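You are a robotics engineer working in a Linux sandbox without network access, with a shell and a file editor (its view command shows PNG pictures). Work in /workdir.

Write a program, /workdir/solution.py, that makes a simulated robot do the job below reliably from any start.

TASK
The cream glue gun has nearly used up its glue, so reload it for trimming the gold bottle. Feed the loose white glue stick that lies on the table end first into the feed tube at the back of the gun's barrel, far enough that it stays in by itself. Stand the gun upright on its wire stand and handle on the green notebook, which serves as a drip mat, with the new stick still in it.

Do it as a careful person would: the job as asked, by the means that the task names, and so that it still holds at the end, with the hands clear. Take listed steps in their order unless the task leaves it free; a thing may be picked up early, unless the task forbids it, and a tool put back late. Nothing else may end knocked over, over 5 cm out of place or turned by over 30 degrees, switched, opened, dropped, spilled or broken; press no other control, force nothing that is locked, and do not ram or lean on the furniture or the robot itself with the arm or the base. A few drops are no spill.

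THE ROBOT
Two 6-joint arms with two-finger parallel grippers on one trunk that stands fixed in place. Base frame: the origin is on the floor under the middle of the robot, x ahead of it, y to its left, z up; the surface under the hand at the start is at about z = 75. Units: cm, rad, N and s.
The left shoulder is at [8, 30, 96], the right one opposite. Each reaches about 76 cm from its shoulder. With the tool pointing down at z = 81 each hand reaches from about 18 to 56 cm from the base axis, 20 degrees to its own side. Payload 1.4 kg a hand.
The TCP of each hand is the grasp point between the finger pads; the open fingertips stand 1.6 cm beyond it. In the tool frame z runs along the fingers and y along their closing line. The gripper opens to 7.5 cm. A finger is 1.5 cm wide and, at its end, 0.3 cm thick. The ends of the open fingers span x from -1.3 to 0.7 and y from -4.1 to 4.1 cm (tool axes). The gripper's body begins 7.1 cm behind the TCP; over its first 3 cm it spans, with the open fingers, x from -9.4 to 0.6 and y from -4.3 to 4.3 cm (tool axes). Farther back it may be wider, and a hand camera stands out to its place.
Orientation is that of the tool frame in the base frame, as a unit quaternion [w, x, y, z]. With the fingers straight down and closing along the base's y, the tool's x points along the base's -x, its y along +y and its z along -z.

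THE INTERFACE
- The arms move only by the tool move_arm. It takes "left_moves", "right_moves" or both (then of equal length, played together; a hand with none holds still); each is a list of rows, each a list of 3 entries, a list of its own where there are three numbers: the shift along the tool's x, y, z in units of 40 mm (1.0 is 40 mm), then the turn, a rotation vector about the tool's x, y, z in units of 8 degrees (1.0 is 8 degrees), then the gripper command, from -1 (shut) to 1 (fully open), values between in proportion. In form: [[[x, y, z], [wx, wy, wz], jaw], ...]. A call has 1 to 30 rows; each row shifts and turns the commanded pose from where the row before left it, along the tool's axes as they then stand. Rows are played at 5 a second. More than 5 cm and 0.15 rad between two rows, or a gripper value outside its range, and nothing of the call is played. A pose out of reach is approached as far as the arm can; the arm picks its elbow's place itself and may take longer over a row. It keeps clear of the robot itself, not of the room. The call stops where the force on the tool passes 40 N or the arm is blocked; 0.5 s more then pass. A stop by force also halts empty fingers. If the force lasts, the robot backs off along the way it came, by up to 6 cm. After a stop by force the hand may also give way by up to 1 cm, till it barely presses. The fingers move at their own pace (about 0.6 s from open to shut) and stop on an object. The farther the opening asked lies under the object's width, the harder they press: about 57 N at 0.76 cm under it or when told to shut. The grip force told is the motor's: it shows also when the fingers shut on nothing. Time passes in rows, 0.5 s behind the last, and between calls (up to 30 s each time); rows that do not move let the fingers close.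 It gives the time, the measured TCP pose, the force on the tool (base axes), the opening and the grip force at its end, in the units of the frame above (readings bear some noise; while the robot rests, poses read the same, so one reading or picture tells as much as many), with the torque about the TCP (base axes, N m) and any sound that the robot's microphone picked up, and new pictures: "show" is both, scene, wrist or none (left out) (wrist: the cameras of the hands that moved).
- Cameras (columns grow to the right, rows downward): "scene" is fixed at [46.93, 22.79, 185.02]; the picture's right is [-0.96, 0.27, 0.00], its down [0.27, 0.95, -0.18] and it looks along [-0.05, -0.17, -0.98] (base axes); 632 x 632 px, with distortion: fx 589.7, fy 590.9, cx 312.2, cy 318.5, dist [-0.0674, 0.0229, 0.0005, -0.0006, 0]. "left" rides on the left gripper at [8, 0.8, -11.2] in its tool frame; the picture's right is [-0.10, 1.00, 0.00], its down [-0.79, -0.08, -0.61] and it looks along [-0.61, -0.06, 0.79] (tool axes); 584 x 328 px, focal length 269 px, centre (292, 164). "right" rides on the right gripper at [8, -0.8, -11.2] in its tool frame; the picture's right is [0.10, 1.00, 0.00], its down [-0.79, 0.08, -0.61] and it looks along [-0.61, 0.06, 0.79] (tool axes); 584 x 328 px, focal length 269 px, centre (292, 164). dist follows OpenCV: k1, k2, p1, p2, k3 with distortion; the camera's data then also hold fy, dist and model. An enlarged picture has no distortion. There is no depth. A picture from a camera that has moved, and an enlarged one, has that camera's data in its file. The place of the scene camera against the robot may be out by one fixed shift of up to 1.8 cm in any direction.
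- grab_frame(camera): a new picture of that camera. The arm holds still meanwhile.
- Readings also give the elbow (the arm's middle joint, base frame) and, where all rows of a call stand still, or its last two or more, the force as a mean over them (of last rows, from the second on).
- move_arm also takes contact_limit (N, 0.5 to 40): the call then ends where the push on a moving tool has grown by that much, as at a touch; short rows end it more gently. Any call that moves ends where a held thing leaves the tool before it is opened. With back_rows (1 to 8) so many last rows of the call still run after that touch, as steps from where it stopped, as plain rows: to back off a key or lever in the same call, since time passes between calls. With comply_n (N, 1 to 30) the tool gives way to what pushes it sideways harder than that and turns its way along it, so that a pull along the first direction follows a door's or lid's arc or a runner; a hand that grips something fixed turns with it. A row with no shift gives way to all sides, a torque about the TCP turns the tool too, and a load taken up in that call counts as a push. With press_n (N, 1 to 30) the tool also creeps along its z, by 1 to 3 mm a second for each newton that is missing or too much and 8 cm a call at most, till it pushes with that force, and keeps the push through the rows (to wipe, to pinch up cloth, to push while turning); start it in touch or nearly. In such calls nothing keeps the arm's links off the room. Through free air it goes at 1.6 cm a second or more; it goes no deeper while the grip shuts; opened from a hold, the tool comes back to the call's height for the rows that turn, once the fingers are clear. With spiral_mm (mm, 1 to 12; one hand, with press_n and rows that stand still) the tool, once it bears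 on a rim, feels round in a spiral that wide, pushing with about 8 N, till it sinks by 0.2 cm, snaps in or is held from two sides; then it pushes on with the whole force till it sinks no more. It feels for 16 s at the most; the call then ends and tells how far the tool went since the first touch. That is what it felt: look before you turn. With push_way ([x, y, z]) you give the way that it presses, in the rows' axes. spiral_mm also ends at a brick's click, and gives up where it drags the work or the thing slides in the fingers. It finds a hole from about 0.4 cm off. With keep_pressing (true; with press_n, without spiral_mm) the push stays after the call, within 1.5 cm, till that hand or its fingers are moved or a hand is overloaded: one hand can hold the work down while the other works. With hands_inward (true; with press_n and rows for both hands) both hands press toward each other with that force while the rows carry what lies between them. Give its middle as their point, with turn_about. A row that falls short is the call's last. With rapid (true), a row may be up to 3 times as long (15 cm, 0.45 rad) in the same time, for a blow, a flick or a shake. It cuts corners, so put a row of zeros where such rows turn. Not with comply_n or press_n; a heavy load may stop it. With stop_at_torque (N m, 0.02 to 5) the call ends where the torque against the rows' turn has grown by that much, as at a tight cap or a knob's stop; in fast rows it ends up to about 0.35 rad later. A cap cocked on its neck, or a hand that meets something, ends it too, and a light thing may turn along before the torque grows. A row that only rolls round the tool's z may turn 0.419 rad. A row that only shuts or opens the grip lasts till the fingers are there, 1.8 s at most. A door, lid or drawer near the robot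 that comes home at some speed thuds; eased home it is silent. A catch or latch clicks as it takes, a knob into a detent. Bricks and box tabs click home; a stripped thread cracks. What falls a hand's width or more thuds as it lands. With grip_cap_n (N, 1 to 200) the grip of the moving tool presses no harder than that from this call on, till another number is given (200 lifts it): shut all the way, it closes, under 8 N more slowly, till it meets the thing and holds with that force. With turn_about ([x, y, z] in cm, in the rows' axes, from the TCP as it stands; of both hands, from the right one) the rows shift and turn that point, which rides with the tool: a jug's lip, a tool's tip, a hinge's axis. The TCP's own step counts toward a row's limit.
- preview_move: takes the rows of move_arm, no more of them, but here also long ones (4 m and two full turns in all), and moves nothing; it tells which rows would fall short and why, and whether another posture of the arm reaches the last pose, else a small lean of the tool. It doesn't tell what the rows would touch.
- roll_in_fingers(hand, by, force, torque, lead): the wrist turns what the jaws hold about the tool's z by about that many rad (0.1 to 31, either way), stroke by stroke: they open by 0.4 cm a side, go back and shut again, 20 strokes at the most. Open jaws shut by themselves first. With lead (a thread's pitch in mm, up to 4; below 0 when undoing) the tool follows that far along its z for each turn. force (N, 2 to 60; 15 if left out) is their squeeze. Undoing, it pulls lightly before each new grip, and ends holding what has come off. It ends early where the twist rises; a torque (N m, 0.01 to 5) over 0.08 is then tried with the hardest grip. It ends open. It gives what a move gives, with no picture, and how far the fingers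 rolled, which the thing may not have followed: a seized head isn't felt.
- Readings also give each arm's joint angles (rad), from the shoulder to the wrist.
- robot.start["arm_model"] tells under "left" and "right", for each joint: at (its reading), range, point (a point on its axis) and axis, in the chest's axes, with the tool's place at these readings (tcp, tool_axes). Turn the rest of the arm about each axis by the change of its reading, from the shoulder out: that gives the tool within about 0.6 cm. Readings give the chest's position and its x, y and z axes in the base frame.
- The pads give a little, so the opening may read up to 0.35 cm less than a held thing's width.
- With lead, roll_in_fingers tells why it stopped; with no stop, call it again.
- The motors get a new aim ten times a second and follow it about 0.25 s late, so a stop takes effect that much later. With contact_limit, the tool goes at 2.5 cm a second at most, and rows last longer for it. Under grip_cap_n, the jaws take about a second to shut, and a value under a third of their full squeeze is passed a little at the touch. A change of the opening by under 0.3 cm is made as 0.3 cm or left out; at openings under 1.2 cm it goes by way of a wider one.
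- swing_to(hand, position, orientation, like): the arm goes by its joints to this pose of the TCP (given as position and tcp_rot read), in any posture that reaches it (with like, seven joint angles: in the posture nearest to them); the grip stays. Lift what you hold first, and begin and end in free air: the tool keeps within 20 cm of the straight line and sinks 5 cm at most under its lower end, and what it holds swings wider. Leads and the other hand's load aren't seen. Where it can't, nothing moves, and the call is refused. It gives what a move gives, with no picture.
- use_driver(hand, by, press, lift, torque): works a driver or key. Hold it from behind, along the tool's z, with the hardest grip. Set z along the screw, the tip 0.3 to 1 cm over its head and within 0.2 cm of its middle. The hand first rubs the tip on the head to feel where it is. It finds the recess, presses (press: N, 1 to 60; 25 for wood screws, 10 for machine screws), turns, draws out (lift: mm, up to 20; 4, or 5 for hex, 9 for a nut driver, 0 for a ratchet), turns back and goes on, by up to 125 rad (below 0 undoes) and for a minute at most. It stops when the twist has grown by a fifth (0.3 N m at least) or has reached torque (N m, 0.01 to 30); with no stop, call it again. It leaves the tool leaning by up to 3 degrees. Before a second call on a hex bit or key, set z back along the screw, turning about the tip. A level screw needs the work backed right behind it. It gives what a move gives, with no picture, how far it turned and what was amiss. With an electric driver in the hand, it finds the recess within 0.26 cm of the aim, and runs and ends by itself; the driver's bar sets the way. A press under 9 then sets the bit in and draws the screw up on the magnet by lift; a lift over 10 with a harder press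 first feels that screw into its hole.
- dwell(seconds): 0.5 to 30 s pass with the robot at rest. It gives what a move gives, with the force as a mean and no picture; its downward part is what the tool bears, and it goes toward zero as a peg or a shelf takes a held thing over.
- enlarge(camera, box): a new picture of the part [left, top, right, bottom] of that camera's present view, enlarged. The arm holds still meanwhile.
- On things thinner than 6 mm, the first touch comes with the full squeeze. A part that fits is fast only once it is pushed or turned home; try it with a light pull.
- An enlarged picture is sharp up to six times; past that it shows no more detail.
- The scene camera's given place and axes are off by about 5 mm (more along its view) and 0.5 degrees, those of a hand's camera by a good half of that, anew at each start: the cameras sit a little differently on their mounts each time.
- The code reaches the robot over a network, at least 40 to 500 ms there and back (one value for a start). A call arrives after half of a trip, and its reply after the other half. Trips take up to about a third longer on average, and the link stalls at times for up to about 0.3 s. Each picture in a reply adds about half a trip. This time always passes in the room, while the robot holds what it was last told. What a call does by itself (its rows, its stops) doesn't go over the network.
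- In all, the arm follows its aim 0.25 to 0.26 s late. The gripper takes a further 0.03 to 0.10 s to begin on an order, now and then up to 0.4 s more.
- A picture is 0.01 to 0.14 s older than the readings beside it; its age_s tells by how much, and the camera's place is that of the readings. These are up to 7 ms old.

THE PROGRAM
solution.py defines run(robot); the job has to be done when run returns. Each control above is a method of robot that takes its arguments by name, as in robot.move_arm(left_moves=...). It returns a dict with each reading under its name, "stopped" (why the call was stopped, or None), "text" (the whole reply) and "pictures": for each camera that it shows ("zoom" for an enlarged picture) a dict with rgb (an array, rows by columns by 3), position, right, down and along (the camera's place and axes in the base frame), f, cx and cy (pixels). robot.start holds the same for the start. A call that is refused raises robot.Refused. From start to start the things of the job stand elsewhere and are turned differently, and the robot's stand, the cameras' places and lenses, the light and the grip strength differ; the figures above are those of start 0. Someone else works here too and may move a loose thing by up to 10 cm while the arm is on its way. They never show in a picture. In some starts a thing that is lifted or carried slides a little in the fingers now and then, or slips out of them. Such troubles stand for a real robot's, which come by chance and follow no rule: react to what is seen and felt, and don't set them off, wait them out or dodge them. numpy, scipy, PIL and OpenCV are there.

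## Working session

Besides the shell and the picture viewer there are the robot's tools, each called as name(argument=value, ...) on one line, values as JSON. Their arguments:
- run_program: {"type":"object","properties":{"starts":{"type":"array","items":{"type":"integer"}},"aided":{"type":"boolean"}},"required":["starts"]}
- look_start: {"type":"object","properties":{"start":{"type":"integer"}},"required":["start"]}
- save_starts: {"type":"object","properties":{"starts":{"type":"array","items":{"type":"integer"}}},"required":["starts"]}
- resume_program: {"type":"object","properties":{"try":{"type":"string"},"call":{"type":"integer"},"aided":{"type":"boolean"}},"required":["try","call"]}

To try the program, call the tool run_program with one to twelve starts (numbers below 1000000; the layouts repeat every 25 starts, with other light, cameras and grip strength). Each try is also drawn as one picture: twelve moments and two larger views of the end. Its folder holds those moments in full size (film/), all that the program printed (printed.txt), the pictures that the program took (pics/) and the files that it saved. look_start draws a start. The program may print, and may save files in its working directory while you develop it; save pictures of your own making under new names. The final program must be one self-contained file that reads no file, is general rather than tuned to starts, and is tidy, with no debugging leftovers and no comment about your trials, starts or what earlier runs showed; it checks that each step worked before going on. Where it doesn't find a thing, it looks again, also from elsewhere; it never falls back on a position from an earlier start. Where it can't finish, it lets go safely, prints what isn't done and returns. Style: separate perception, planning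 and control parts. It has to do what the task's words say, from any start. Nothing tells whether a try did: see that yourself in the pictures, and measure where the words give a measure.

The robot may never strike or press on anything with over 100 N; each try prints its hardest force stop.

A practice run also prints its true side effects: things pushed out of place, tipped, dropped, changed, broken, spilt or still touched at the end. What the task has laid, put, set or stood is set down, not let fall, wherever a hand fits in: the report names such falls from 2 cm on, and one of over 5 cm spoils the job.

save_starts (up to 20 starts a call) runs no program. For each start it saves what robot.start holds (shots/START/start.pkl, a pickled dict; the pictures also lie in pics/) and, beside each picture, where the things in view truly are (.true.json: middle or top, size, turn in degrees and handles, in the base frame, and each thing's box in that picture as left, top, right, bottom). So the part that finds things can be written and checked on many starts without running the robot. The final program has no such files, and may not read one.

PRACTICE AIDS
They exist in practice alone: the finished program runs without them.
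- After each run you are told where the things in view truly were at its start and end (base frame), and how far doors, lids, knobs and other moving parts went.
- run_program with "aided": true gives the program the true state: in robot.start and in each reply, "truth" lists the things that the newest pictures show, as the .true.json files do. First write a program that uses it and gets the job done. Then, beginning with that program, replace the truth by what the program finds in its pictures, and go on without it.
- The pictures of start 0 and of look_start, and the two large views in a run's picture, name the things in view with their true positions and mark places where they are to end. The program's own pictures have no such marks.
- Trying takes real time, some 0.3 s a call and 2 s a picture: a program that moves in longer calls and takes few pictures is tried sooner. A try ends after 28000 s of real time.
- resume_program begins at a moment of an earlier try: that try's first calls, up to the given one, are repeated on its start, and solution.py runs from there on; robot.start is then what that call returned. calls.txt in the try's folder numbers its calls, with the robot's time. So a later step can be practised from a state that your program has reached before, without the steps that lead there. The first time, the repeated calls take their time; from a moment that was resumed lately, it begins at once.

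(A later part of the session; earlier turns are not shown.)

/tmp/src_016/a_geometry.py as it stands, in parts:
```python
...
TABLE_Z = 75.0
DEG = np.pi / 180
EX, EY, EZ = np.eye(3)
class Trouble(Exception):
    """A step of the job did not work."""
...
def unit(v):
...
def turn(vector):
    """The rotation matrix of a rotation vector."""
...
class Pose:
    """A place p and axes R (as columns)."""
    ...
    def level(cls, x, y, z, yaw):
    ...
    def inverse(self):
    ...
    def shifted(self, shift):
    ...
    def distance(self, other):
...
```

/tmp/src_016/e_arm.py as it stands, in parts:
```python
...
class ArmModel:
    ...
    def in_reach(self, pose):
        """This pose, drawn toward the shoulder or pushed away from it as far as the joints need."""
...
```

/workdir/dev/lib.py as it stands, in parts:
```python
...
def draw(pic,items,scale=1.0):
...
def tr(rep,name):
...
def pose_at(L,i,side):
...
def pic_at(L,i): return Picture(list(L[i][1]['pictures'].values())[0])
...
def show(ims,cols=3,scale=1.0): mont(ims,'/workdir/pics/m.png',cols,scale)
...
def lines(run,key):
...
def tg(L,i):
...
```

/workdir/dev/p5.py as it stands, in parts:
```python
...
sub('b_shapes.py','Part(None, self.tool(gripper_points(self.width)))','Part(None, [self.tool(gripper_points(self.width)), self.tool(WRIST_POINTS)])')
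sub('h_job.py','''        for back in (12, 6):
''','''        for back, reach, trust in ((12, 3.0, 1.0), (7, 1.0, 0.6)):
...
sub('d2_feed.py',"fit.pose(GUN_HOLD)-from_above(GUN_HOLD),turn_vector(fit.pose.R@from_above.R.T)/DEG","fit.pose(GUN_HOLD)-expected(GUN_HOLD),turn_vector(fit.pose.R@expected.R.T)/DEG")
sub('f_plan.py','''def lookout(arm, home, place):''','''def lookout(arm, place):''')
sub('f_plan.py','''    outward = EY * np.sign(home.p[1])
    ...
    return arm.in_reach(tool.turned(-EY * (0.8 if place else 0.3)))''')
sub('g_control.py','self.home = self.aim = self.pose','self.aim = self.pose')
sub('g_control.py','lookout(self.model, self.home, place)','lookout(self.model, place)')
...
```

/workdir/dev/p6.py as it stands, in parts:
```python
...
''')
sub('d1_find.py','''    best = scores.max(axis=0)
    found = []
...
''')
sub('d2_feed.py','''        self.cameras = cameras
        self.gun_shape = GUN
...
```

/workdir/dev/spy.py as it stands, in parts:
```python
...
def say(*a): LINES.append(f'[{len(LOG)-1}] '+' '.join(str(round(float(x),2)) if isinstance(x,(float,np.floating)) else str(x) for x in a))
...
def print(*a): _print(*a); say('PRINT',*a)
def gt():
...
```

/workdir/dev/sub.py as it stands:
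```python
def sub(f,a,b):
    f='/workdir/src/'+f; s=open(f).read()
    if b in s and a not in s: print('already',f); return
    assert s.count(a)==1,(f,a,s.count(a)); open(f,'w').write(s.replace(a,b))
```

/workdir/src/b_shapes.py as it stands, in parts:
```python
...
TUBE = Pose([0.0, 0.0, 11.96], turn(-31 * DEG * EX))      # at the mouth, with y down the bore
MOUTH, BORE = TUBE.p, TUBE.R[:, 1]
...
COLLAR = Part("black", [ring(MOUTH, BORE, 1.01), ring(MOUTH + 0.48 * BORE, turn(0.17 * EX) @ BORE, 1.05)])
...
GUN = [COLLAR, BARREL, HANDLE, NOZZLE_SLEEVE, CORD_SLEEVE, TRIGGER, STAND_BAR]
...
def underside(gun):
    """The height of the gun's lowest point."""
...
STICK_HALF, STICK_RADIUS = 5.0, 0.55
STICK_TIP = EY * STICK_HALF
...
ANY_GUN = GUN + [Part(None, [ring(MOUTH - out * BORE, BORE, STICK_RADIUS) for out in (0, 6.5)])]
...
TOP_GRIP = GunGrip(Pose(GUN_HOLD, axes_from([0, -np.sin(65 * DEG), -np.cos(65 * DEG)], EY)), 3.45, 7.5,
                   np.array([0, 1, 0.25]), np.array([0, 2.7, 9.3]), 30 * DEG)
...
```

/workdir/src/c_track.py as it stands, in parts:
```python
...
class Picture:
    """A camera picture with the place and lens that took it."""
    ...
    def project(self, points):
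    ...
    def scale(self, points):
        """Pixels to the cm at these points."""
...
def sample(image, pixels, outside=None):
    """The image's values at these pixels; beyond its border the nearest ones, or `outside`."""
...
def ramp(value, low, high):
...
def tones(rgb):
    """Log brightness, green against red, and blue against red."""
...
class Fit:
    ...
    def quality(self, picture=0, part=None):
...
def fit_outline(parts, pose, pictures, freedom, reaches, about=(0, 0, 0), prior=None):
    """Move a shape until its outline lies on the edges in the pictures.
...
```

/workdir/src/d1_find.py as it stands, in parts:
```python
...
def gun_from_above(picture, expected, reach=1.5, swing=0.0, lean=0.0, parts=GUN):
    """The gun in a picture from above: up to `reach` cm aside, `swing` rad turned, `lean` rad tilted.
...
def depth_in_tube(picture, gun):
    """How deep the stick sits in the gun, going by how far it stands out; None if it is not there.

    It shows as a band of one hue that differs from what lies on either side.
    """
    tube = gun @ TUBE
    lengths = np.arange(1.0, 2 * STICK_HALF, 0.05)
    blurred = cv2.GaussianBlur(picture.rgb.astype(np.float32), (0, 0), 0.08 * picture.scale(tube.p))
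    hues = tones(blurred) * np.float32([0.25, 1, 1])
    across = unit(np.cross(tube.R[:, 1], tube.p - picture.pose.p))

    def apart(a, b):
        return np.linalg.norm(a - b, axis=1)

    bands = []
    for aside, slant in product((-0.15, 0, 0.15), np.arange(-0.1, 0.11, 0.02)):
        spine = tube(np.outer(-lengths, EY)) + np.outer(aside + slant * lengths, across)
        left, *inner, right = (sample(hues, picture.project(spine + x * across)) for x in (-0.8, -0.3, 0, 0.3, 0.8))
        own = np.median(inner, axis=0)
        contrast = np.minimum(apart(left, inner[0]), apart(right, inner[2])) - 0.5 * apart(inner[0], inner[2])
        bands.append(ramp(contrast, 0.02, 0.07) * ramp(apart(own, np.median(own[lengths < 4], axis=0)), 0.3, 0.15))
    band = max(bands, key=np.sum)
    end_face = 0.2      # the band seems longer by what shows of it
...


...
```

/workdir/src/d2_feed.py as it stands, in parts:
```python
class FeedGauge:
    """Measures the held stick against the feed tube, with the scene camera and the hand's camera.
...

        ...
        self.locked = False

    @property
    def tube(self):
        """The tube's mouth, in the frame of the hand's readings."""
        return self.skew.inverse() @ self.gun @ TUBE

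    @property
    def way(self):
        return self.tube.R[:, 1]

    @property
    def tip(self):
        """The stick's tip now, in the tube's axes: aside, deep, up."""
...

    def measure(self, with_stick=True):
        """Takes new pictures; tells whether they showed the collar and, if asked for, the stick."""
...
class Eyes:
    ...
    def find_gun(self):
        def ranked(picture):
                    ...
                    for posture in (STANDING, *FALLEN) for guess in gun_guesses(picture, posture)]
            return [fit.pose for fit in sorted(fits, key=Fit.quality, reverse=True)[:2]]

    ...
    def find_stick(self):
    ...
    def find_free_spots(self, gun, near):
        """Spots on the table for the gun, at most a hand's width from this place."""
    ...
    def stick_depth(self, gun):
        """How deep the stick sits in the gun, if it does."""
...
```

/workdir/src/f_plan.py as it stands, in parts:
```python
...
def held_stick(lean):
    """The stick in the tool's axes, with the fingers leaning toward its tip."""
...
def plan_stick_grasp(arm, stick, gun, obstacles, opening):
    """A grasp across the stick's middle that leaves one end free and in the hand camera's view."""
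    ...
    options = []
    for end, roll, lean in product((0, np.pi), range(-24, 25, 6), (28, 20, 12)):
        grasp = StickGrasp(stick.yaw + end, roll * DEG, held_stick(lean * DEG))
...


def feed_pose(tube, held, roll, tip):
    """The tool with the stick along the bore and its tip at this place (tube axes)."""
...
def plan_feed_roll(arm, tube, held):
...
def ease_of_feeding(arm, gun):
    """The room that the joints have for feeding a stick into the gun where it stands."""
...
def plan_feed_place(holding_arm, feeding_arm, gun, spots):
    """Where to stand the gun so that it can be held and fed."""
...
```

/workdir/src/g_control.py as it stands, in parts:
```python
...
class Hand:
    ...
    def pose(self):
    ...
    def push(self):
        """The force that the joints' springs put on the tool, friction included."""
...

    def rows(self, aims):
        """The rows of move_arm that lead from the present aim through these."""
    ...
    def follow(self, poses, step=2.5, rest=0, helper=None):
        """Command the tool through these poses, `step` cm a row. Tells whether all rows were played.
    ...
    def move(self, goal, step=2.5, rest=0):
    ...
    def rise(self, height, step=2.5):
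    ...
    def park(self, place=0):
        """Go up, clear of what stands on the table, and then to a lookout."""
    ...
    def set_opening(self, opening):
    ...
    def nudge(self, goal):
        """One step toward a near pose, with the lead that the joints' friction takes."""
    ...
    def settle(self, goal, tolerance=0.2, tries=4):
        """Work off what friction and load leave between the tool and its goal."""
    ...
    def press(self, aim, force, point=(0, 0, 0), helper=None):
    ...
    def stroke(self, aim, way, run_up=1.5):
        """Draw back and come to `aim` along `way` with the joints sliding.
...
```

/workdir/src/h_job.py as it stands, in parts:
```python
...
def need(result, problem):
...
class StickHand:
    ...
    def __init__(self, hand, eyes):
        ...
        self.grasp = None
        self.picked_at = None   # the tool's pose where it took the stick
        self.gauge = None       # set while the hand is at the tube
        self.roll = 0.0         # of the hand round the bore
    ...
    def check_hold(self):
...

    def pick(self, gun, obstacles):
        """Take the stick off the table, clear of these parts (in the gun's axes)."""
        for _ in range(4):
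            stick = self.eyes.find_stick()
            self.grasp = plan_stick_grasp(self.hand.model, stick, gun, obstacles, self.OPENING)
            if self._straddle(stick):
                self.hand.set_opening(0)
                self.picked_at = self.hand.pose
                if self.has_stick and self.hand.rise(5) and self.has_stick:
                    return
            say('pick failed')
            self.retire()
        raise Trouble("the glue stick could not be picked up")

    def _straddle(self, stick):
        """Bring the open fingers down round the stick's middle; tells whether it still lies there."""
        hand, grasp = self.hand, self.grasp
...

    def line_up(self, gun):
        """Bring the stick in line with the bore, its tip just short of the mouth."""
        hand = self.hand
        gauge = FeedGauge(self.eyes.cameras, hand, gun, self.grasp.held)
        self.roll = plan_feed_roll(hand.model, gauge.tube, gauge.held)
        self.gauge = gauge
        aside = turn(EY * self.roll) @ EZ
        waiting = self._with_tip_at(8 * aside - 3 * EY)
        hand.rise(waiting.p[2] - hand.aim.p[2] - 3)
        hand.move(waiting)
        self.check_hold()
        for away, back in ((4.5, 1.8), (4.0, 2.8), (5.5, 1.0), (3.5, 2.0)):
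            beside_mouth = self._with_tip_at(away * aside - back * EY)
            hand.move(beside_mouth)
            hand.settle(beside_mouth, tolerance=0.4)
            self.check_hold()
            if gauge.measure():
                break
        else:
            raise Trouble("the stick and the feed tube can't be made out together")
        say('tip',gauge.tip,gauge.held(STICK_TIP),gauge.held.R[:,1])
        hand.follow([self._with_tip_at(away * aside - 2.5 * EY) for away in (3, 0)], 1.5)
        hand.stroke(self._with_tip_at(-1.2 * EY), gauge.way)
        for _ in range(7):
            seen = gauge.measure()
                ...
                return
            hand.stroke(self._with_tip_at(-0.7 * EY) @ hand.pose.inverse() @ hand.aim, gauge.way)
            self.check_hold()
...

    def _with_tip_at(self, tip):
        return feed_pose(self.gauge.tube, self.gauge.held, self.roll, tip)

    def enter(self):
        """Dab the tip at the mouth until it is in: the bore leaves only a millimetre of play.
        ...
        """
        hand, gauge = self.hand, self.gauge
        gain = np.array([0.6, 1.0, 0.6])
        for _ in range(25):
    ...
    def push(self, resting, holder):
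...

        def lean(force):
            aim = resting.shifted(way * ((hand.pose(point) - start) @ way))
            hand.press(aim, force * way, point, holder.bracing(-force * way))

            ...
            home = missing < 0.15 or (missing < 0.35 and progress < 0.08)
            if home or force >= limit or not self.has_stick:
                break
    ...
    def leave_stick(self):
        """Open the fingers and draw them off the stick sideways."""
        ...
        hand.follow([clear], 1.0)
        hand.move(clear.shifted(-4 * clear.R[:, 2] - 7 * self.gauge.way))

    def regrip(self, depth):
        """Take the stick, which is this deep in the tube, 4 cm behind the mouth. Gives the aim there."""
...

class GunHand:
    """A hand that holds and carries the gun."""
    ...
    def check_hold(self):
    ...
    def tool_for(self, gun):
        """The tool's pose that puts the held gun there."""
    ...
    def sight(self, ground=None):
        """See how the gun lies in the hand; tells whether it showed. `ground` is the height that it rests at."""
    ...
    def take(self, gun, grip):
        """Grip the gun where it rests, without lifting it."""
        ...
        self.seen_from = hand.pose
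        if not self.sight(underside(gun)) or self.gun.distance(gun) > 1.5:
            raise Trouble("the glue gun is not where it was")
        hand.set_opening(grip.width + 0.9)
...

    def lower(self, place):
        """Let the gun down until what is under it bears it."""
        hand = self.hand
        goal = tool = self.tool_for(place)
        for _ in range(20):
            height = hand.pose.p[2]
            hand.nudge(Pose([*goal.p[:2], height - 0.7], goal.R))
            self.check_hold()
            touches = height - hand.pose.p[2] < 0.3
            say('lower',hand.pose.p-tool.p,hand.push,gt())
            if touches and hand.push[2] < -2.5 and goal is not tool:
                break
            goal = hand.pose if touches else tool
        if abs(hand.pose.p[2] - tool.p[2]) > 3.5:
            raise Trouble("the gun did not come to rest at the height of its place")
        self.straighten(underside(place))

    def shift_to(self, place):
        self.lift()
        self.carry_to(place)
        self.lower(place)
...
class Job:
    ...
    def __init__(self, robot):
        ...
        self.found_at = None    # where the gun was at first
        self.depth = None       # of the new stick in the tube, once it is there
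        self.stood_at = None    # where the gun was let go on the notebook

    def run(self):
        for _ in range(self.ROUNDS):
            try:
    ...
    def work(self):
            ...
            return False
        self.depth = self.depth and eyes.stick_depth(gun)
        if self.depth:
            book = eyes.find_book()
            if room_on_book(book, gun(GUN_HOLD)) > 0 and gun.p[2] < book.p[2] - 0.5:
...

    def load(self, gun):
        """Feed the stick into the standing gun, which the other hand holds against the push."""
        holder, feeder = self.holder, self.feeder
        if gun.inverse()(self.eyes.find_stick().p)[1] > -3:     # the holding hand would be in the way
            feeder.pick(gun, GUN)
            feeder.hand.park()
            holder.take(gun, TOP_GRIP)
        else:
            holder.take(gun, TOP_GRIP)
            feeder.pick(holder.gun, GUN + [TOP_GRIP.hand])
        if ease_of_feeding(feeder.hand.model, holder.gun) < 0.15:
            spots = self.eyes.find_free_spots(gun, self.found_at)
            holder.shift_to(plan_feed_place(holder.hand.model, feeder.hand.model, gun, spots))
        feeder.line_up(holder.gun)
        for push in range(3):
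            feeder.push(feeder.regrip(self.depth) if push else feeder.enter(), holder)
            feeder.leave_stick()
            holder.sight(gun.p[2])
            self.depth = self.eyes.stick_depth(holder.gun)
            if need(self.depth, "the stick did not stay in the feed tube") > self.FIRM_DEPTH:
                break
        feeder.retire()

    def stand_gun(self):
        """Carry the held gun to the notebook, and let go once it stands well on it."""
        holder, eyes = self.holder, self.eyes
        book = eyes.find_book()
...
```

```bash
cd /workdir/dev; cat > p7.py <<'E'
from sub import sub
sub('d2_feed.py','sorted(fits, key=Fit.quality, reverse=True)[:2]','sorted(fits, key=Fit.evidence, reverse=True)[:2]')
sub('f_plan.py','range(-24, 25, 6)','range(-36, 37, 6)')
sub('h_job.py','''        self.picked_at = None   # the tool's pose where it took the stick
''','''        self.found_at = None    # where the stick was at first
        self.laying = None      # the tool's pose for laying the held stick there
''')
sub('h_job.py','''        """Take the stick off the table, clear of these parts (in the gun's axes)."""
        for _ in range(4):
            stick = self.eyes.find_stick()
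            self.grasp = plan_stick_grasp(self.hand.model, stick, gun, obstacles, self.OPENING)
            if self._straddle(stick):
                self.hand.set_opening(0)
                self.picked_at = self.hand.pose
                if self.has_stick and self.hand.rise(5) and self.has_stick:
                    return
            say('pick failed')
''','''        """Take the stick off the table, clear of these parts (in the gun's axes).

        A narrow gap shows that only the fingers' ends have it; it is then laid down and taken anew.
        """
        hand = self.hand
        for least_gap in (0.88, 0.88, 0.88, 0.6):
            stick = self.find()
            self.grasp = plan_stick_grasp(hand.model, stick, gun, obstacles, self.OPENING)
            if self._straddle(stick):
                hand.set_opening(0)
                self.laying = Pose([*self.found_at.p[:2], min(hand.pose.p[2], TABLE_Z + 2)], hand.pose.R)
                if self.has_stick and hand.rise(5) and self.has_stick and hand.gap > least_gap:
                    return
            say('pick failed',hand.gap)
''')
sub('h_job.py','''    def pick(self, gun, obstacles):
''','''    def find(self):
        stick = self.eyes.find_stick()
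        self.found_at = self.found_at or stick
        return stick

    def pick(self, gun, obstacles):
''')
sub('h_job.py','''    def line_up(self, gun):
        """Bring the stick in line with the bore, its tip just short of the mouth."""
        hand = self.hand
        gauge = FeedGauge(self.eyes.cameras, hand, gun, self.grasp.held)
        self.roll = plan_feed_roll(hand.model, gauge.tube, gauge.held)
        self.gauge = gauge
        aside = turn(EY * self.roll) @ EZ
        waiting = self._with_tip_at(8 * aside - 3 * EY)
        hand.rise(waiting.p[2] - hand.aim.p[2] - 3)
        hand.move(waiting)
        self.check_hold()
        for away, back in ((4.5, 1.8), (4.0, 2.8), (5.5, 1.0), (3.5, 2.0)):
            beside_mouth = self._with_tip_at(away * aside - back * EY)
            hand.move(beside_mouth)
            hand.settle(beside_mouth, tolerance=0.4)
            self.check_hold()
            if gauge.measure():
                break
        else:
            raise Trouble("the stick and the feed tube can't be made out together")
        say('tip',gauge.tip,gauge.held(STICK_TIP),gauge.held.R[:,1])
        hand.follow([self._with_tip_at(away * aside - 2.5 * EY) for away in (3, 0)], 1.5)
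        hand.stroke(self._with_tip_at(-1.2 * EY), gauge.way)
''','''    def _with_tip_at(self, depth, away=0.0):
        """The tool with the stick along the bore, its tip this deep and so far off toward the hand's side."""
        return feed_pose(self.gauge.tube, self.gauge.held, self.roll, turn(EY * self.roll) @ [0, depth, away])

    def _come_beside_mouth(self, gun, held):
        """Bring the hand, with the stick or without, to where its camera has the tube in view."""
        hand, with_stick = self.hand, self.hand.opening == 0
        gauge = FeedGauge(self.eyes.cameras, hand, gun, held)
        self.roll = plan_feed_roll(hand.model, gauge.tube, held)
        self.gauge = gauge
        waiting = self._with_tip_at(-3, 8)
        hand.rise(waiting.p[2] - hand.aim.p[2] - 3)
        hand.move(waiting)
        for depth, away in ((-1.8, 4.5), (-2.8, 4.0), (-1.0, 5.5), (-2.0, 3.5)):
            if with_stick:
                self.check_hold()
            hand.move(self._with_tip_at(depth, away))
            hand.settle(self._with_tip_at(depth, away), tolerance=0.4)
            if self.has_stick == with_stick and gauge.measure(with_stick):
                return gauge
        raise Trouble("the stick and the feed tube can't be made out together")

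    def line_up(self, gun):
        """Bring the stick in line with the bore, its tip just short of the mouth."""
        hand, gauge = self.hand, self._come_beside_mouth(gun, self.grasp.held)
        say('tip',gauge.tip,gauge.held(STICK_TIP),gauge.held.R[:,1])
        hand.follow([self._with_tip_at(-2.5, away) for away in (3, 0)], 1.5)
        hand.stroke(self._with_tip_at(-1.2), gauge.way)
''')
sub('h_job.py','self._with_tip_at(-0.7 * EY) @','self._with_tip_at(-0.7) @')
sub('h_job.py','''    def _with_tip_at(self, tip):
        return feed_pose(self.gauge.tube, self.gauge.held, self.roll, tip)

''','')
sub('h_job.py','''            lean(force)
            progress''','''            lean(force)
            self.check_hold()
            progress''')
sub('h_job.py','if home or force >= limit or not self.has_stick:','if home or force >= limit:')
a=open('/workdir/src/h_job.py').read(); i=a.index('    def regrip('); j=a.index('class GunHand:')
sub('h_job.py',a[i:j],'''    def regrip(self, gun, depth):
        """Take the stick, which is this deep in the tube, 4.5 cm behind the mouth. Gives the aim there."""
        hand = self.hand
        hand.opening = self.OPENING
        gauge = self._come_beside_mouth(gun, held_stick(28 * DEG).shifted(-0.6 * EZ))
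        for away in (3, 0):
            hand.move(self._with_tip_at(0.5, away), 1.5)
            hand.settle(self._with_tip_at(0.5, away))
        gauge.measure(with_stick=False)
        hand.settle(self._with_tip_at(0.5))
        hand.set_opening(0)
        self.check_hold()
        gauge.measure(with_stick=False)
        gauge.held = gauge.held @ Pose(EY * (depth - gauge.tip[1]))
        return hand.aim

    def retire(self):
        """Leave the stick in the tube or lay it back, if it is still held, and take the hand out of the way."""
        hand = self.hand
        if self.gauge is not None:
            if hand.holding and self.gauge.tip[1] > 0.5:
                self.leave_stick()
            else:
                hand.follow([hand.pose.shifted(-5 * self.gauge.way)], 1.0)
        for height, step in ((14, 2.5), (2, 2.0), (-1, 0.6)):
            if hand.holding:
                hand.move(hand.model.in_reach(self.laying.shifted(EZ * height)), step)
        self.gauge = None
        if hand.opening == 0:
            hand.set_opening(self.OPENING)
        hand.park()


''')
sub('h_job.py','''        hand.move(clear.shifted(-4 * clear.R[:, 2] - 7 * self.gauge.way))
''','''        hand.move(clear.shifted(-4 * clear.R[:, 2] - 7 * self.gauge.way))
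        self.gauge = None
''')
sub('h_job.py','''        if not self.sight(underside(gun)) or self.gun.distance(gun) > 1.5:
''','''        if not self.sight(underside(gun)) or np.linalg.norm(self.gun(hold) - gun(hold)) > 1.5:
''')
a=open('/workdir/src/h_job.py').read(); i=a.index('    def lower('); j=a.index('    def shift_to(')
sub('h_job.py',a[i:j],'''    def lower(self, place):
        """Let the gun down until it sinks no more. Pressing it down would drag its stand, which folds."""
        hand, tool = self.hand, self.tool_for(place)
        stalls = 0
        for _ in range(20):
            height = hand.pose.p[2]
            hand.nudge(Pose([*tool.p[:2], height - 0.7], tool.R))
            self.check_hold()
            stalls = stalls + 1 if height - hand.pose.p[2] < 0.2 else 0
            say('lower',hand.pose.p-tool.p,height-hand.pose.p[2],gt())
            if stalls >= (1 if hand.pose.p[2] < tool.p[2] + 1.5 else 2):
                break
        hand.press(hand.pose, -EZ)
        say('rested',hand.pose.p-tool.p,gt())
        if abs(hand.pose.p[2] - tool.p[2]) > 3.5:
            raise Trouble("the gun did not come to rest at the height of its place")
        self.sight(underside(place))
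        self.resting = hand.aim

''')
a=open('/workdir/src/g_control.py').read(); i=a.index('    @property\n    def push('); j=a.index('    def rows(')
sub('g_control.py',a[i:j],'')
sub('h_job.py','''        self.depth = None       # of the new stick in the tube, once it is there
''','''        self.pushes = 0         # how often the stick was pushed into the tube
        self.depth = None       # of the new stick in the tube, once it is there
''')
sub('h_job.py','''        self.depth = self.depth and eyes.stick_depth(gun)
        if self.depth:
''','''        self.depth = eyes.stick_depth(gun) if self.pushes else None
        if self.is_loaded:
''')
a=open('/workdir/src/h_job.py').read(); i=a.index('    def load('); j=a.index('    def stand_gun(')
sub('h_job.py',a[i:j],'''    def load(self, gun):
        """Feed the stick into the standing gun, which the other hand holds against the push."""
        holder, feeder = self.holder, self.feeder
        if self.depth:
            holder.take(gun, TOP_GRIP)
        elif gun.inverse()(feeder.find().p)[1] > -3:    # the holding hand would be in the way
            feeder.pick(gun, GUN)
            feeder.hand.park()
            holder.take(gun, TOP_GRIP)
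        else:
            holder.take(gun, TOP_GRIP)
            feeder.pick(holder.gun, GUN + [TOP_GRIP.hand])
        if ease_of_feeding(feeder.hand.model, holder.gun) < 0.15:
            spots = self.eyes.find_free_spots(gun, self.found_at)
            holder.shift_to(plan_feed_place(holder.hand.model, feeder.hand.model, gun, spots))
        while not self.is_loaded:
            resting = feeder.regrip(holder.gun, self.depth) if self.depth else feeder.enter(holder.gun)
            self.pushes += 1
            feeder.push(resting, holder)
            feeder.leave_stick()
            holder.sight(underside(holder.gun))
            self.depth = self.eyes.stick_depth(holder.gun)
            need(self.depth, "the stick did not stay in the feed tube")
        feeder.retire()

''')
sub('h_job.py','''    def run(self):
        for _''','''    @property
    def is_loaded(self):
        """The stick is well down the tube, or as far as several pushes got it."""
        return bool(self.depth) and (self.depth > self.FIRM_DEPTH or self.pushes >= 3)

    def run(self):
        for _''')
sub('h_job.py','def line_up(self, gun)','def _line_up(self, gun)')
sub('h_job.py','''    def enter(self):''','''    def enter(self, gun):''')
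sub('h_job.py','''        hand, gauge = self.hand, self.gauge
        gain =''','''        self._line_up(gun)
        hand, gauge = self.hand, self.gauge
        gain =''')
E
python3 p7.py; sed -n '/^class Job/,/def right_gun/p' ../src/h_job.py; grep -h "stick_depth" ../runs/01[5-8]*/log.txt | awk '{printf "%s/%s/%s  ", $3,$4,$5}'
```

```text
class Job:
    """Looks how things stand, does what is still missing, and looks again."""

    ROUNDS = 16
    FIRM_DEPTH = 3.3

    def __init__(self, robot):
        self.failures = (Trouble, robot.Refused)
        left, right = Hand(robot, "left"), Hand(robot, "right")
        self.eyes = Eyes(Cameras(robot, [left, right]))
        self.holder, self.helper = GunHand(left, self.eyes), GunHand(right, self.eyes)
        self.feeder = StickHand(right, self.eyes)
        self.found_at = None    # where the gun was at first
        self.pushes = 0         # how often the stick was pushed into the tube
        self.depth = None       # of the new stick in the tube, once it is there
        self.stood_at = None    # where the gun was let go on the notebook

    @property
    def is_loaded(self):
        """The stick is well down the tube, or as far as several pushes got it."""
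        return bool(self.depth) and (self.depth > self.FIRM_DEPTH or self.pushes >= 3)

    def run(self):
        for _ in range(self.ROUNDS):
            try:
                if self.work():
                    print(f"Done: the stick is {self.depth:.1f} cm deep in the gun, which stands on the notebook.")
                    return
            except self.failures as trouble:
                print(f"Trouble: {trouble}.")
                for worker in (self.helper, self.feeder, self.holder):
                    with suppress(*self.failures):
                        worker.retire()
        print("Not done:", "the gun was not seen to stand on the notebook." if self.depth else
              "the stick is not in the gun, and the gun is not on the notebook.")

    def work(self):
        """One round; tells whether it found nothing left to do."""
        eyes = self.eyes
        gun = (self.stood_at and eyes.gun_at(self.stood_at)) or eyes.find_gun()
        self.found_at, self.stood_at = self.found_at or gun, None
        if not stands(gun):
            self.right_gun(gun)
            return False
        self.depth = eyes.stick_depth(gun) if self.pushes else None
        if self.is_loaded:
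            book = eyes.find_book()
            if room_on_book(book, gun(GUN_HOLD)) > 0 and gun.p[2] < book.p[2] - 0.5:
                gun = need(eyes.gun_at(gun.shifted(EZ * BOOK_HEIGHT)), "the glue gun is not where it was")
            say('final',room_on_book(book, gun(FEET)),room_on_book(book, gun(NOZZLE)))
            if room_on_book(book, gun(FEET)) > 0.3:
                return True
            self.holder.take(gun, TOP_GRIP)
        else:
            self.load(gun)
        self.stand_gun()
        return False

    def right_gun(self, gun):
1.0/4.3/4.28  0.99/4.25/9.99  1.0/3.8/3.89  0.99/4.15/3.78  1.0/3.95/3.89  1.0/4.1/4.06  0.97/3.75/4.01  1.0/4.0/3.83  0.92/3.9/3.85  1.0/4.0/3.89  1.0/3.75/3.86  1.0/3.95/3.91  0.72/3.8/3.89  1.0/3.9/3.89  0.96/4.0/3.84  1.0/3.95/3.83  0.99/3.9/3.83  1.0/3.95/3.89  0.84/3.9/3.87  1.0/4.0/3.97  0.96/3.95/3.98  1.0/4.05/3.96  1.0/4.15/4.05  0.52/4.2/4.13  1.0/3.7/3.79  0.89/3.7/3.83  1.0/3.9/3.89  1.0/3.75/3.92  1.0/4.05/3.89  0.94/4.0/3.94  1.0/3.95/4.0  1.0/4.05/3.95  1.0/3.9/3.89  0.99/3.8/3.9  1.0/3.9/3.8  0.74/4.0/3.88  1.0/4.05/4.0  1.0/3.55/3.89  0.09/9.2/3.97  1.0/4.0/3.97  1.0/4.05/4.07  0.92/4.5/4.02  1.0/3.95/3.94  0.96/3.85/3.85  1.0/1.85/1.81  1.0/3.9/3.86  0.76/5.9/3.83  1.0/2.85/2.72  1.0/3.85/3.93  1.0/4.1/3.97  0.97/4.0/3.94  1.0/3.25/3.35  1.0/3.9/3.88  0.82/3.95/3.9  
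```

```bash
cd /workdir/dev; export OMP_NUM_THREADS=1 OPENBLAS_NUM_THREADS=1; cat > ds2.py <<'E'
from lib import *
import os
D=[]
for d in sorted(glob.glob('/workdir/runs/01[4-9]_start*')+glob.glob('/workdir/runs/0[2-9]?_start*')):
    run=os.path.basename(d)
    if not os.path.exists(d+'/log.pkl'): continue
    L=load(run)
    if not L[0][1].get('truth'): continue
    items=[(i,True) for i,l in lines(run,'stick_depth')]
    if not run.startswith('017'): items+=[(i,False) for i,l in lines(run,'gun_at')[:1]+lines(run,'held_gun')[1:2]]
    for i,pos in items:
        try: G=tg(L,i)
        except Exception: continue
        j=i
        while not tr(L[j][1],'glue gun'): j-=1
        t=tr(L[j][1],'glue gun')
        if np.linalg.norm(G([0,2.33,6.4])-t['centre'])>.3: G=Pose.level(*t['centre'],(t['yaw']+90)*DEG)@Pose([0,-2.33,-6.4])
        pic=pic_at(L,i)
        held=pose_at(L,i,'left').distance(G)<15
        f=gun_from_above(pic,G,2.5,0,parts=ANY_GUN+[TOP_GRIP.hand]*held)
        g=fit_outline([COLLAR], f.pose, [pic], [0.3, 0.3, 0, 0, 0, 0], (0.4, 0.2)).pose
        td=float(dict(lines(run,'stick_depth'))[i].split()[-1]) if pos else None
        D.append((f'{run}:{i}',list(L[i][1]['pictures'].values())[0],(g.p,g.R),td))
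pickle.dump(D,open('/workdir/ds2.pkl','wb')); print(len(D))
E
python3 ds2.py; cat > t2.py <<'E'
from lib import *
import lib
D=pickle.load(open('/workdir/ds2.pkl','rb'))
out=[]; lib.say=lambda *a: out.append(a)
R=[]
for n,p,g,td in D:
    depth_in_tube(Picture(p),Pose(*g)); R.append((out[-1][1],out[-1][2],td,n,p,g))
P=sorted([r for r in R if r[2]],key=lambda r:r[0]); N=sorted([r for r in R if not r[2]],key=lambda r:-r[0])
ims=[]
for r in P[:8]+N[:4]:
    print(round(r[0],2),round(r[1],2),r[2],r[3]); pic=Picture(r[4]); g=Pose(*r[5])
    u=pic.project(g(MOUTH-3*BORE)); s=pic.scale(g(MOUTH))*6
    im=draw(pic,[([COLLAR],g)]); ims.append(cv2.resize(cv2.getRectSubPix(im,(int(2*s),int(2*s)),tuple(map(float,u))),(380,380)))
print('err',np.sort([r[1]-r[2] for r in P if r[2]<9]).round(2))
show(ims,4,1)
E
python3 t2.py
```

```text
Traceback (most recent call last):
  File "/workdir/dev/ds2.py", line 20, in <module>
    f=gun_from_above(pic,G,2.5,0,parts=ANY_GUN+[TOP_GRIP.hand]*held)
                                               ~~~~~~~~~~~~~~~^~~~~
TypeError: can't multiply sequence by non-int of type 'numpy.bool'
Traceback (most recent call last):
  File "/workdir/dev/t2.py", line 3, in <module>
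    D=pickle.load(open('/workdir/ds2.pkl','rb'))
                  ~~~~^^^^^^^^^^^^^^^^^^^^^^^^^
FileNotFoundError: [Errno 2] No such file or directory: '/workdir/ds2.pkl'
```

View /workdir/pics/m.png

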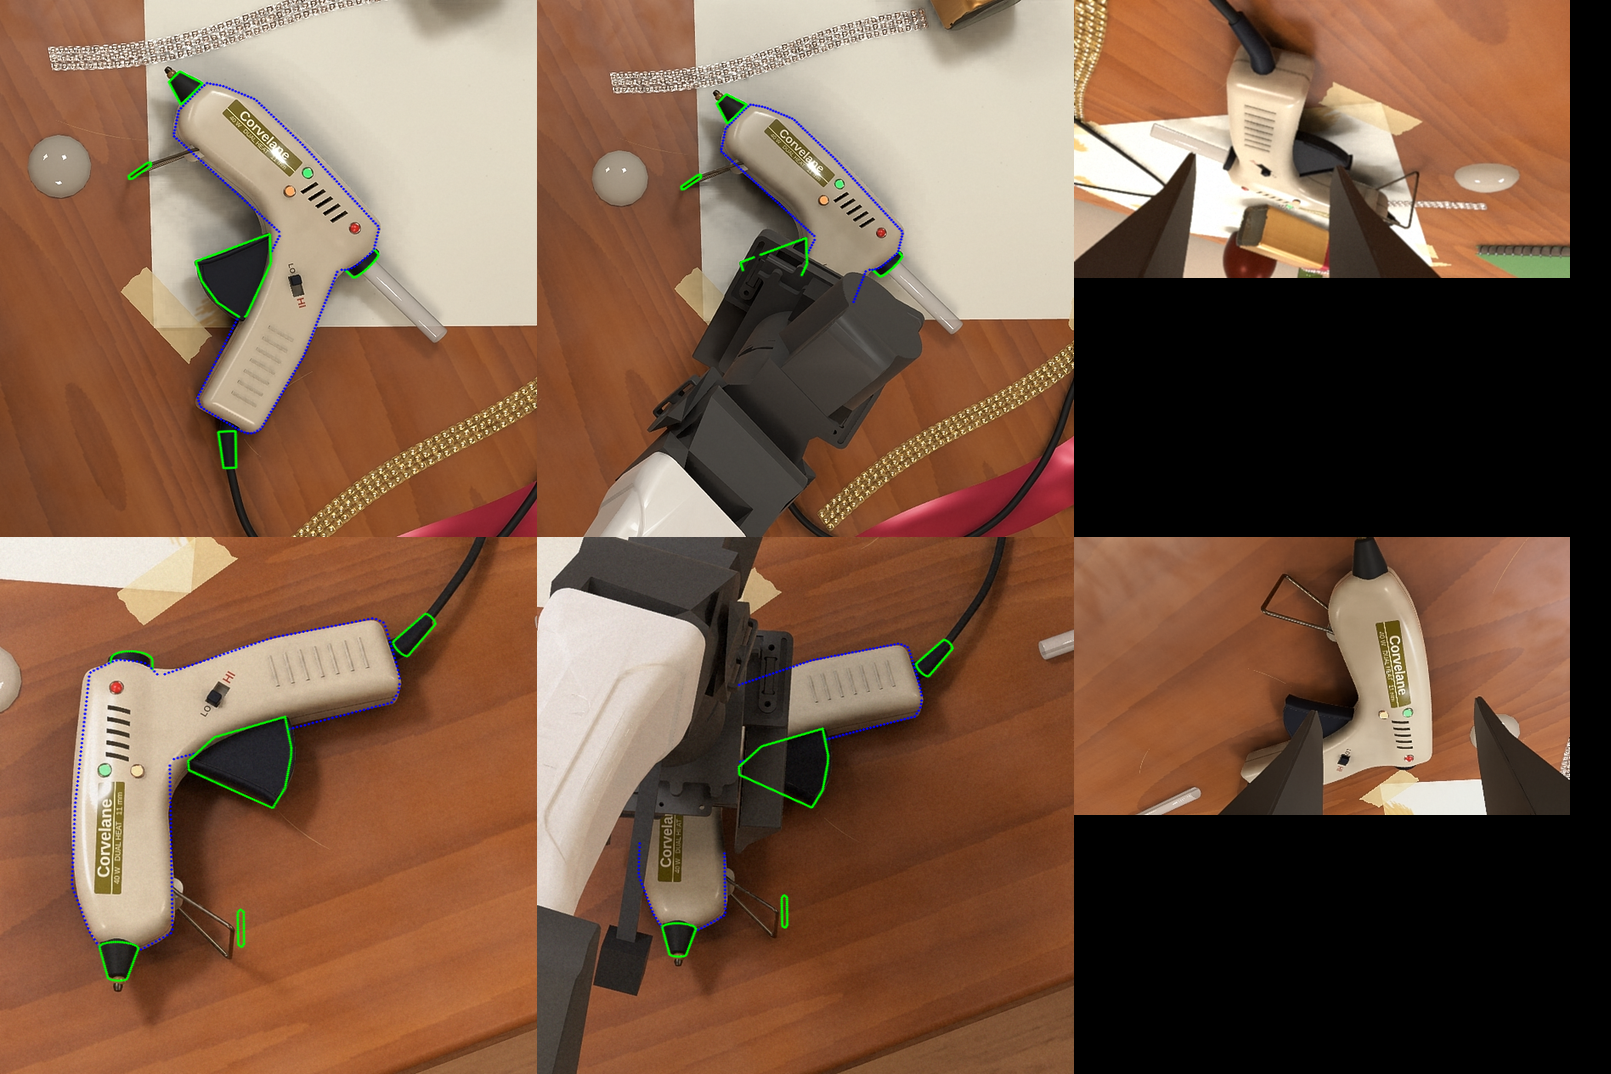

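```bash
cd /workdir/dev; export OMP_NUM_THREADS=1 OPENBLAS_NUM_THREADS=1; rm -f ../pics/m.png; sed -i 's/\*held)/*bool(held))/' ds2.py; python3 ds2.py && python3 t2.py
```

```text
112
0.54 4.2 4.13 016_start30:105
0.68 3.85 3.89 015_start9:108
0.74 4.0 3.88 016_start36:116
0.79 5.9 3.83 018_start54:133
0.82 3.9 3.87 016_start27:121
0.82 3.95 3.9 018_start59:182
0.88 5.2 4.02 018_start52:232
0.89 3.7 3.83 016_start31:110
0.35 9.2 None 018_start54:20
0.31 9.2 None 015_start10:22
0.3 9.2 None 016_start25:24
0.27 9.2 None 015_start10:5
err [-0.26 -0.17 -0.15 -0.13 -0.1  -0.09 -0.09 -0.08 -0.06 -0.05 -0.04 -0.03 -0.    0.01  0.01  0.01  0.01  0.01  0.02  0.03  0.04  0.04  0.04  0.05  0.05  0.05  0.06  0.06  0.06  0.07  0.07  0.07  0.08
  0.08  0.09  0.09  0.1   0.1   0.11  0.11  0.12  0.13  0.13  0.13  0.15  0.16  0.16  0.17  0.27  0.33  0.42  1.18  2.07]
```

View /workdir/pics/m.png

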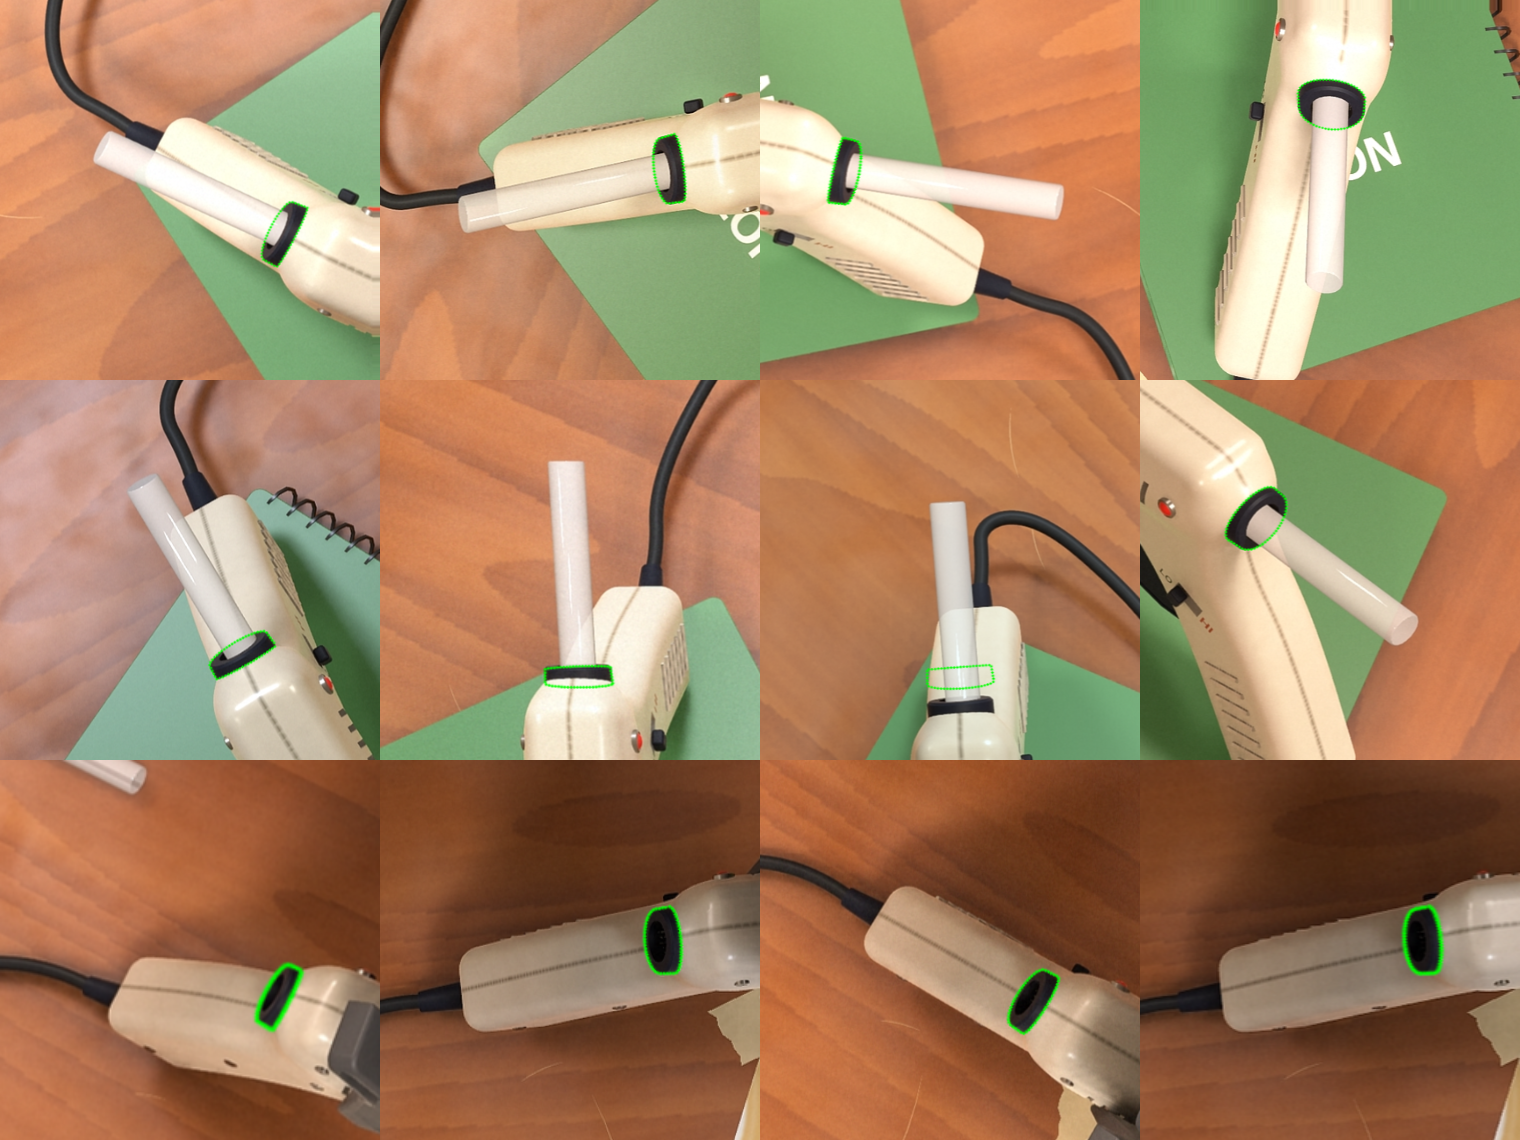

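```bash
cd /workdir/dev; export OMP_NUM_THREADS=1 OPENBLAS_NUM_THREADS=1; cat > t3.py <<'E'
from lib import *
D=pickle.load(open('/workdir/ds2.pkl','rb'))
lengths = np.arange(1.0, 2 * STICK_HALF, 0.05)
def prep(picture,gun):
    tube = gun @ TUBE
    hues = tones(cv2.GaussianBlur(picture.rgb.astype(np.float32), (0, 0), 0.08 * picture.scale(tube.p)))
    across = unit(np.cross(tube.R[:, 1], tube.p - picture.pose.p))
    out=[]
    for aside, slant in product((-0.15, 0, 0.15), np.arange(-0.1, 0.11, 0.02)):
        spine = tube(np.outer(-lengths, EY)) + np.outer(aside + slant * lengths, across)
        out.append([sample(hues, picture.project(spine + x * across)) for x in (-0.8, -0.3, 0, 0.3, 0.8)])
    return np.array(out)
X=[(n,prep(Picture(p),Pose(*g)),td) for n,p,g,td in D]
def ev(name,fn):
    P=[];N=[];E=[]
    for n,x,td in X:
        bands=fn(x); band=max(bands,key=np.sum); s=band[lengths<5.5].mean()
        (P if td else N).append(s)
        if td and td<9: E.append(10.2-lengths[np.cumsum(band-.5).argmax()]-td)
    print(name,np.sort(P)[:4],np.sort(N)[-4:],np.sort(E)[[0,1,-4,-3,-2,-1]])
def mk(lo,hi,wb,pen,g=0):
    def fn(x):
        def c(i,o):
            d=x[:,i]-x[:,o]
            return np.max([d[...,2]-d[...,1], wb*(d[...,0]-.3), g*(-d[...,1]-.05)],axis=0)
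        w=x*[.25,1,1]; own=np.median(w[:,1:4],axis=1)
        con=np.minimum(c(1,0),c(3,4))-pen*np.linalg.norm(w[:,1]-w[:,3],axis=-1)
        same=ramp(np.linalg.norm(own-np.median(own[:,lengths<4],axis=1)[:,None],axis=-1),.3,.15)
        return ramp(con,lo,hi)*same
    return fn
for a in [(.02,.07,.25,.5,0),(.01,.04,.25,.5,0),(.01,.04,.25,.25,0),(.01,.04,.25,0,0),(.02,.05,.25,0,0),(.01,.04,.25,.25,1),(.005,.03,.25,.5,1),(.0,.03,.25,.5,1),(.01,.03,.25,.3,1),(.015,.04,.25,.2,1)]: ev(a,mk(*a))
E
python3 t3.py
```

```text
(0.02, 0.07, 0.25, 0.5, 0) [0.42 0.46 0.55 0.6 ] [0.02 0.03 0.03 0.04] [-0.17 -0.13  1.18  1.52  2.12  5.33]
(0.01, 0.04, 0.25, 0.5, 0) [0.8  0.83 0.85 0.87] [0.05 0.07 0.1  0.11] [-0.17 -0.16  0.25  0.27  0.33  1.18]
(0.01, 0.04, 0.25, 0.25, 0) [0.9  0.9  0.94 0.95] [0.08 0.09 0.14 0.15] [-0.17 -0.15  0.17  0.27  0.33  1.18]
(0.01, 0.04, 0.25, 0, 0) [0.9  0.99 0.99 1.  ] [0.16 0.16 0.19 0.23] [-0.23 -0.17  0.17  0.27  0.33  1.18]
(0.02, 0.05, 0.25, 0, 0) [0.84 0.9  0.96 0.96] [0.08 0.1  0.1  0.11] [-0.23 -0.17  0.27  0.33  0.37  1.18]
(0.01, 0.04, 0.25, 0.25, 1) [0.9  0.9  0.94 0.95] [0.24 0.25 0.27 0.27] [-0.17 -0.15  0.17  0.27  0.33  1.18]
(0.005, 0.03, 0.25, 0.5, 1) [0.9  0.9  0.94 0.96] [0.22 0.23 0.27 0.27] [-0.17 -0.16  0.17  0.27  0.33  1.18]
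(0.0, 0.03, 0.25, 0.5, 1) [0.9  0.92 0.94 0.97] [0.27 0.27 0.28 0.29] [-0.17 -0.15  0.17  0.27  0.33  1.18]
(0.01, 0.03, 0.25, 0.3, 1) [0.9  0.92 0.97 0.99] [0.25 0.26 0.3  0.3 ] [-0.17 -0.15  0.17  0.27  0.33  1.18]
(0.015, 0.04, 0.25, 0.2, 1) [0.9  0.9  0.94 0.95] [0.25 0.25 0.27 0.28] [-0.17 -0.16  0.17  0.27  0.33  1.18]
```

```bash
cd /workdir/dev; export OMP_NUM_THREADS=1 OPENBLAS_NUM_THREADS=1; cat > p8.py <<'E'
from sub import sub
a=open('/workdir/src/d1_find.py').read(); i=a.index('    It shows as a band of one hue'); j=a.index('    band = max(bands')
sub('d1_find.py',a[i:j],'''    It shows as a band of one hue that is bluer, or much lighter, than what lies on either side.
    """
    tube = gun @ TUBE
    lengths = np.arange(1.0, 2 * STICK_HALF, 0.05)
    blurred = cv2.GaussianBlur(picture.rgb.astype(np.float32), (0, 0), 0.08 * picture.scale(tube.p))
    hues = tones(blurred) * np.float32([0.25, 1, 1])
    across = unit(np.cross(tube.R[:, 1], tube.p - picture.pose.p))
    bands = []
    for aside, slant in product((-0.15, 0, 0.15), np.arange(-0.1, 0.11, 0.02)):
        spine = tube(np.outer(-lengths, EY)) + np.outer(aside + slant * lengths, across)
        left, *inner, right = (sample(hues, picture.project(spine + x * across)) for x in (-0.8, -0.3, 0, 0.3, 0.8))
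        light, green, blue = np.transpose([inner[0] - left, inner[2] - right])
        contrast = np.maximum(blue - green, light - 0.075).min(axis=1)
        own = np.median(inner, axis=0)
        unlike = np.linalg.norm(own - np.median(own[lengths < 4], axis=0), axis=1)
        bands.append(ramp(contrast, 0.015, 0.045) * ramp(unlike, 0.3, 0.15))
''')
E
python3 p8.py; python3 t2.py | cut -c1-250; cat > t3.py <<'E'
from lib import *
import os
for d in sorted(glob.glob('/workdir/runs/01[5-9]_start*')):
    run=os.path.basename(d)
    if not os.path.exists(d+'/log.pkl') or not lines(run,'Done'): continue
    L=load(run); i=lines(run,'gun_at')[-1][0]; t=tr(L[i][1],'glue gun'); G=Pose.level(*t['centre'][:2],82.7,(t['yaw']+90)*DEG)@Pose([0,-2.33,-6.4])
    pic=pic_at(L,i); f0=gun_from_above(pic,G,2.0,8*DEG,parts=ANY_GUN); f=gun_from_above(pic,f0.pose,2.0,8*DEG,3.9*DEG,ANY_GUN)
    print(run,t['tilt'],f.pose.R[2,:2]/DEG,round(f0.quality(),2),round(f.quality(),2),round(f0.quality(part=0),2),round(f.quality(part=0),2))
E
python3 t3.py
```

```text
0.9 5.2 4.02 018_start52:232
0.94 4.0 3.87 016_start27:121
0.97 3.75 3.83 018_start54:133
0.99 3.7 3.83 016_start31:110
0.99 3.85 3.85 018_start53:464
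0.99 3.9 3.85 015_start3:101
1.0 4.0 3.9 018_start59:182
1.0 4.2 4.13 016_start30:105
0.16 9.1 None 016_start31:24
0.12 9.2 None 016_start29:21
0.12 9.2 None 016_start30:21
0.11 9.2 None 015_start8:21
err [-0.23 -0.17 -0.15 -0.15 -0.13 -0.09 -0.09 -0.09 -0.08 -0.08 -0.07 -0.06 -0.06 -0.05 -0.04 -0.03 -0.    0.01  0.01  0.01  0.01  0.02  0.02  0.04  0.04  0.04  0.05  0.05  0.05  0.06  0.06  0.06  0.07
  0.07  0.08  0.09  0.09  0.1   0.1   0.11  0.11  0.12  0.13  0.13  0.13  0.13  0.15  0.16  0.16  0.17  0.27  0.33  1.18]
015_start1 0 [-0.52 -0.66] 0.56 0.65 0.84 0.99
015_start10 0 [ 0.08 -0.07] 0.74 0.74 0.99 0.98
015_start12 0 [-0.35  0.18] 0.74 0.75 0.93 0.99
015_start3 0 [-0.11 -0.26] 0.64 0.64 0.94 0.95
015_start8 0 [-0.69  0.03] 0.69 0.74 0.8 0.91
015_start9 0 [-0.3  -0.52] 0.61 0.63 0.87 0.99
016_start25 0 [-0.11  0.09] 0.75 0.75 0.98 0.99
016_start26 0 [-0.05 -0.66] 0.57 0.63 0.9 0.96
016_start27 0 [-0.56  0.06] 0.68 0.71 0.84 0.92
016_start28 0 [-0.14 -0.41] 0.59 0.6 0.91 0.98
016_start30 0 [-0.71  0.06] 0.71 0.74 0.84 0.94
016_start31 0 [ 0.19 -0.38] 0.62 0.64 0.81 0.94
016_start32 0 [-0.26 -0.35] 0.52 0.53 0.91 0.9
016_start33 0 [ 0.18 -0.36] 0.52 0.53 0.91 0.95
016_start34 0 [-0.05 -0.01] 0.76 0.76 0.97 0.97
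016_start35 0 [-0.11 -0.13] 0.61 0.61 0.93 0.92
016_start36 0 [ 0.02 -0.17] 0.66 0.68 0.93 0.93
018_start52 5 [-0.19 -4.85] 0.56 0.68 0.75 0.7
018_start53 0 [ 0.21 -0.05] 0.53 0.53 0.94 0.95
018_start54 0 [ 0.3 -0.2] 0.72 0.73 0.98 0.98
018_start58 0 [0.26 0.15] 0.57 0.59 0.88 0.94
018_start59 0 [0.2  0.04] 0.64 0.65 0.79 0.82
```

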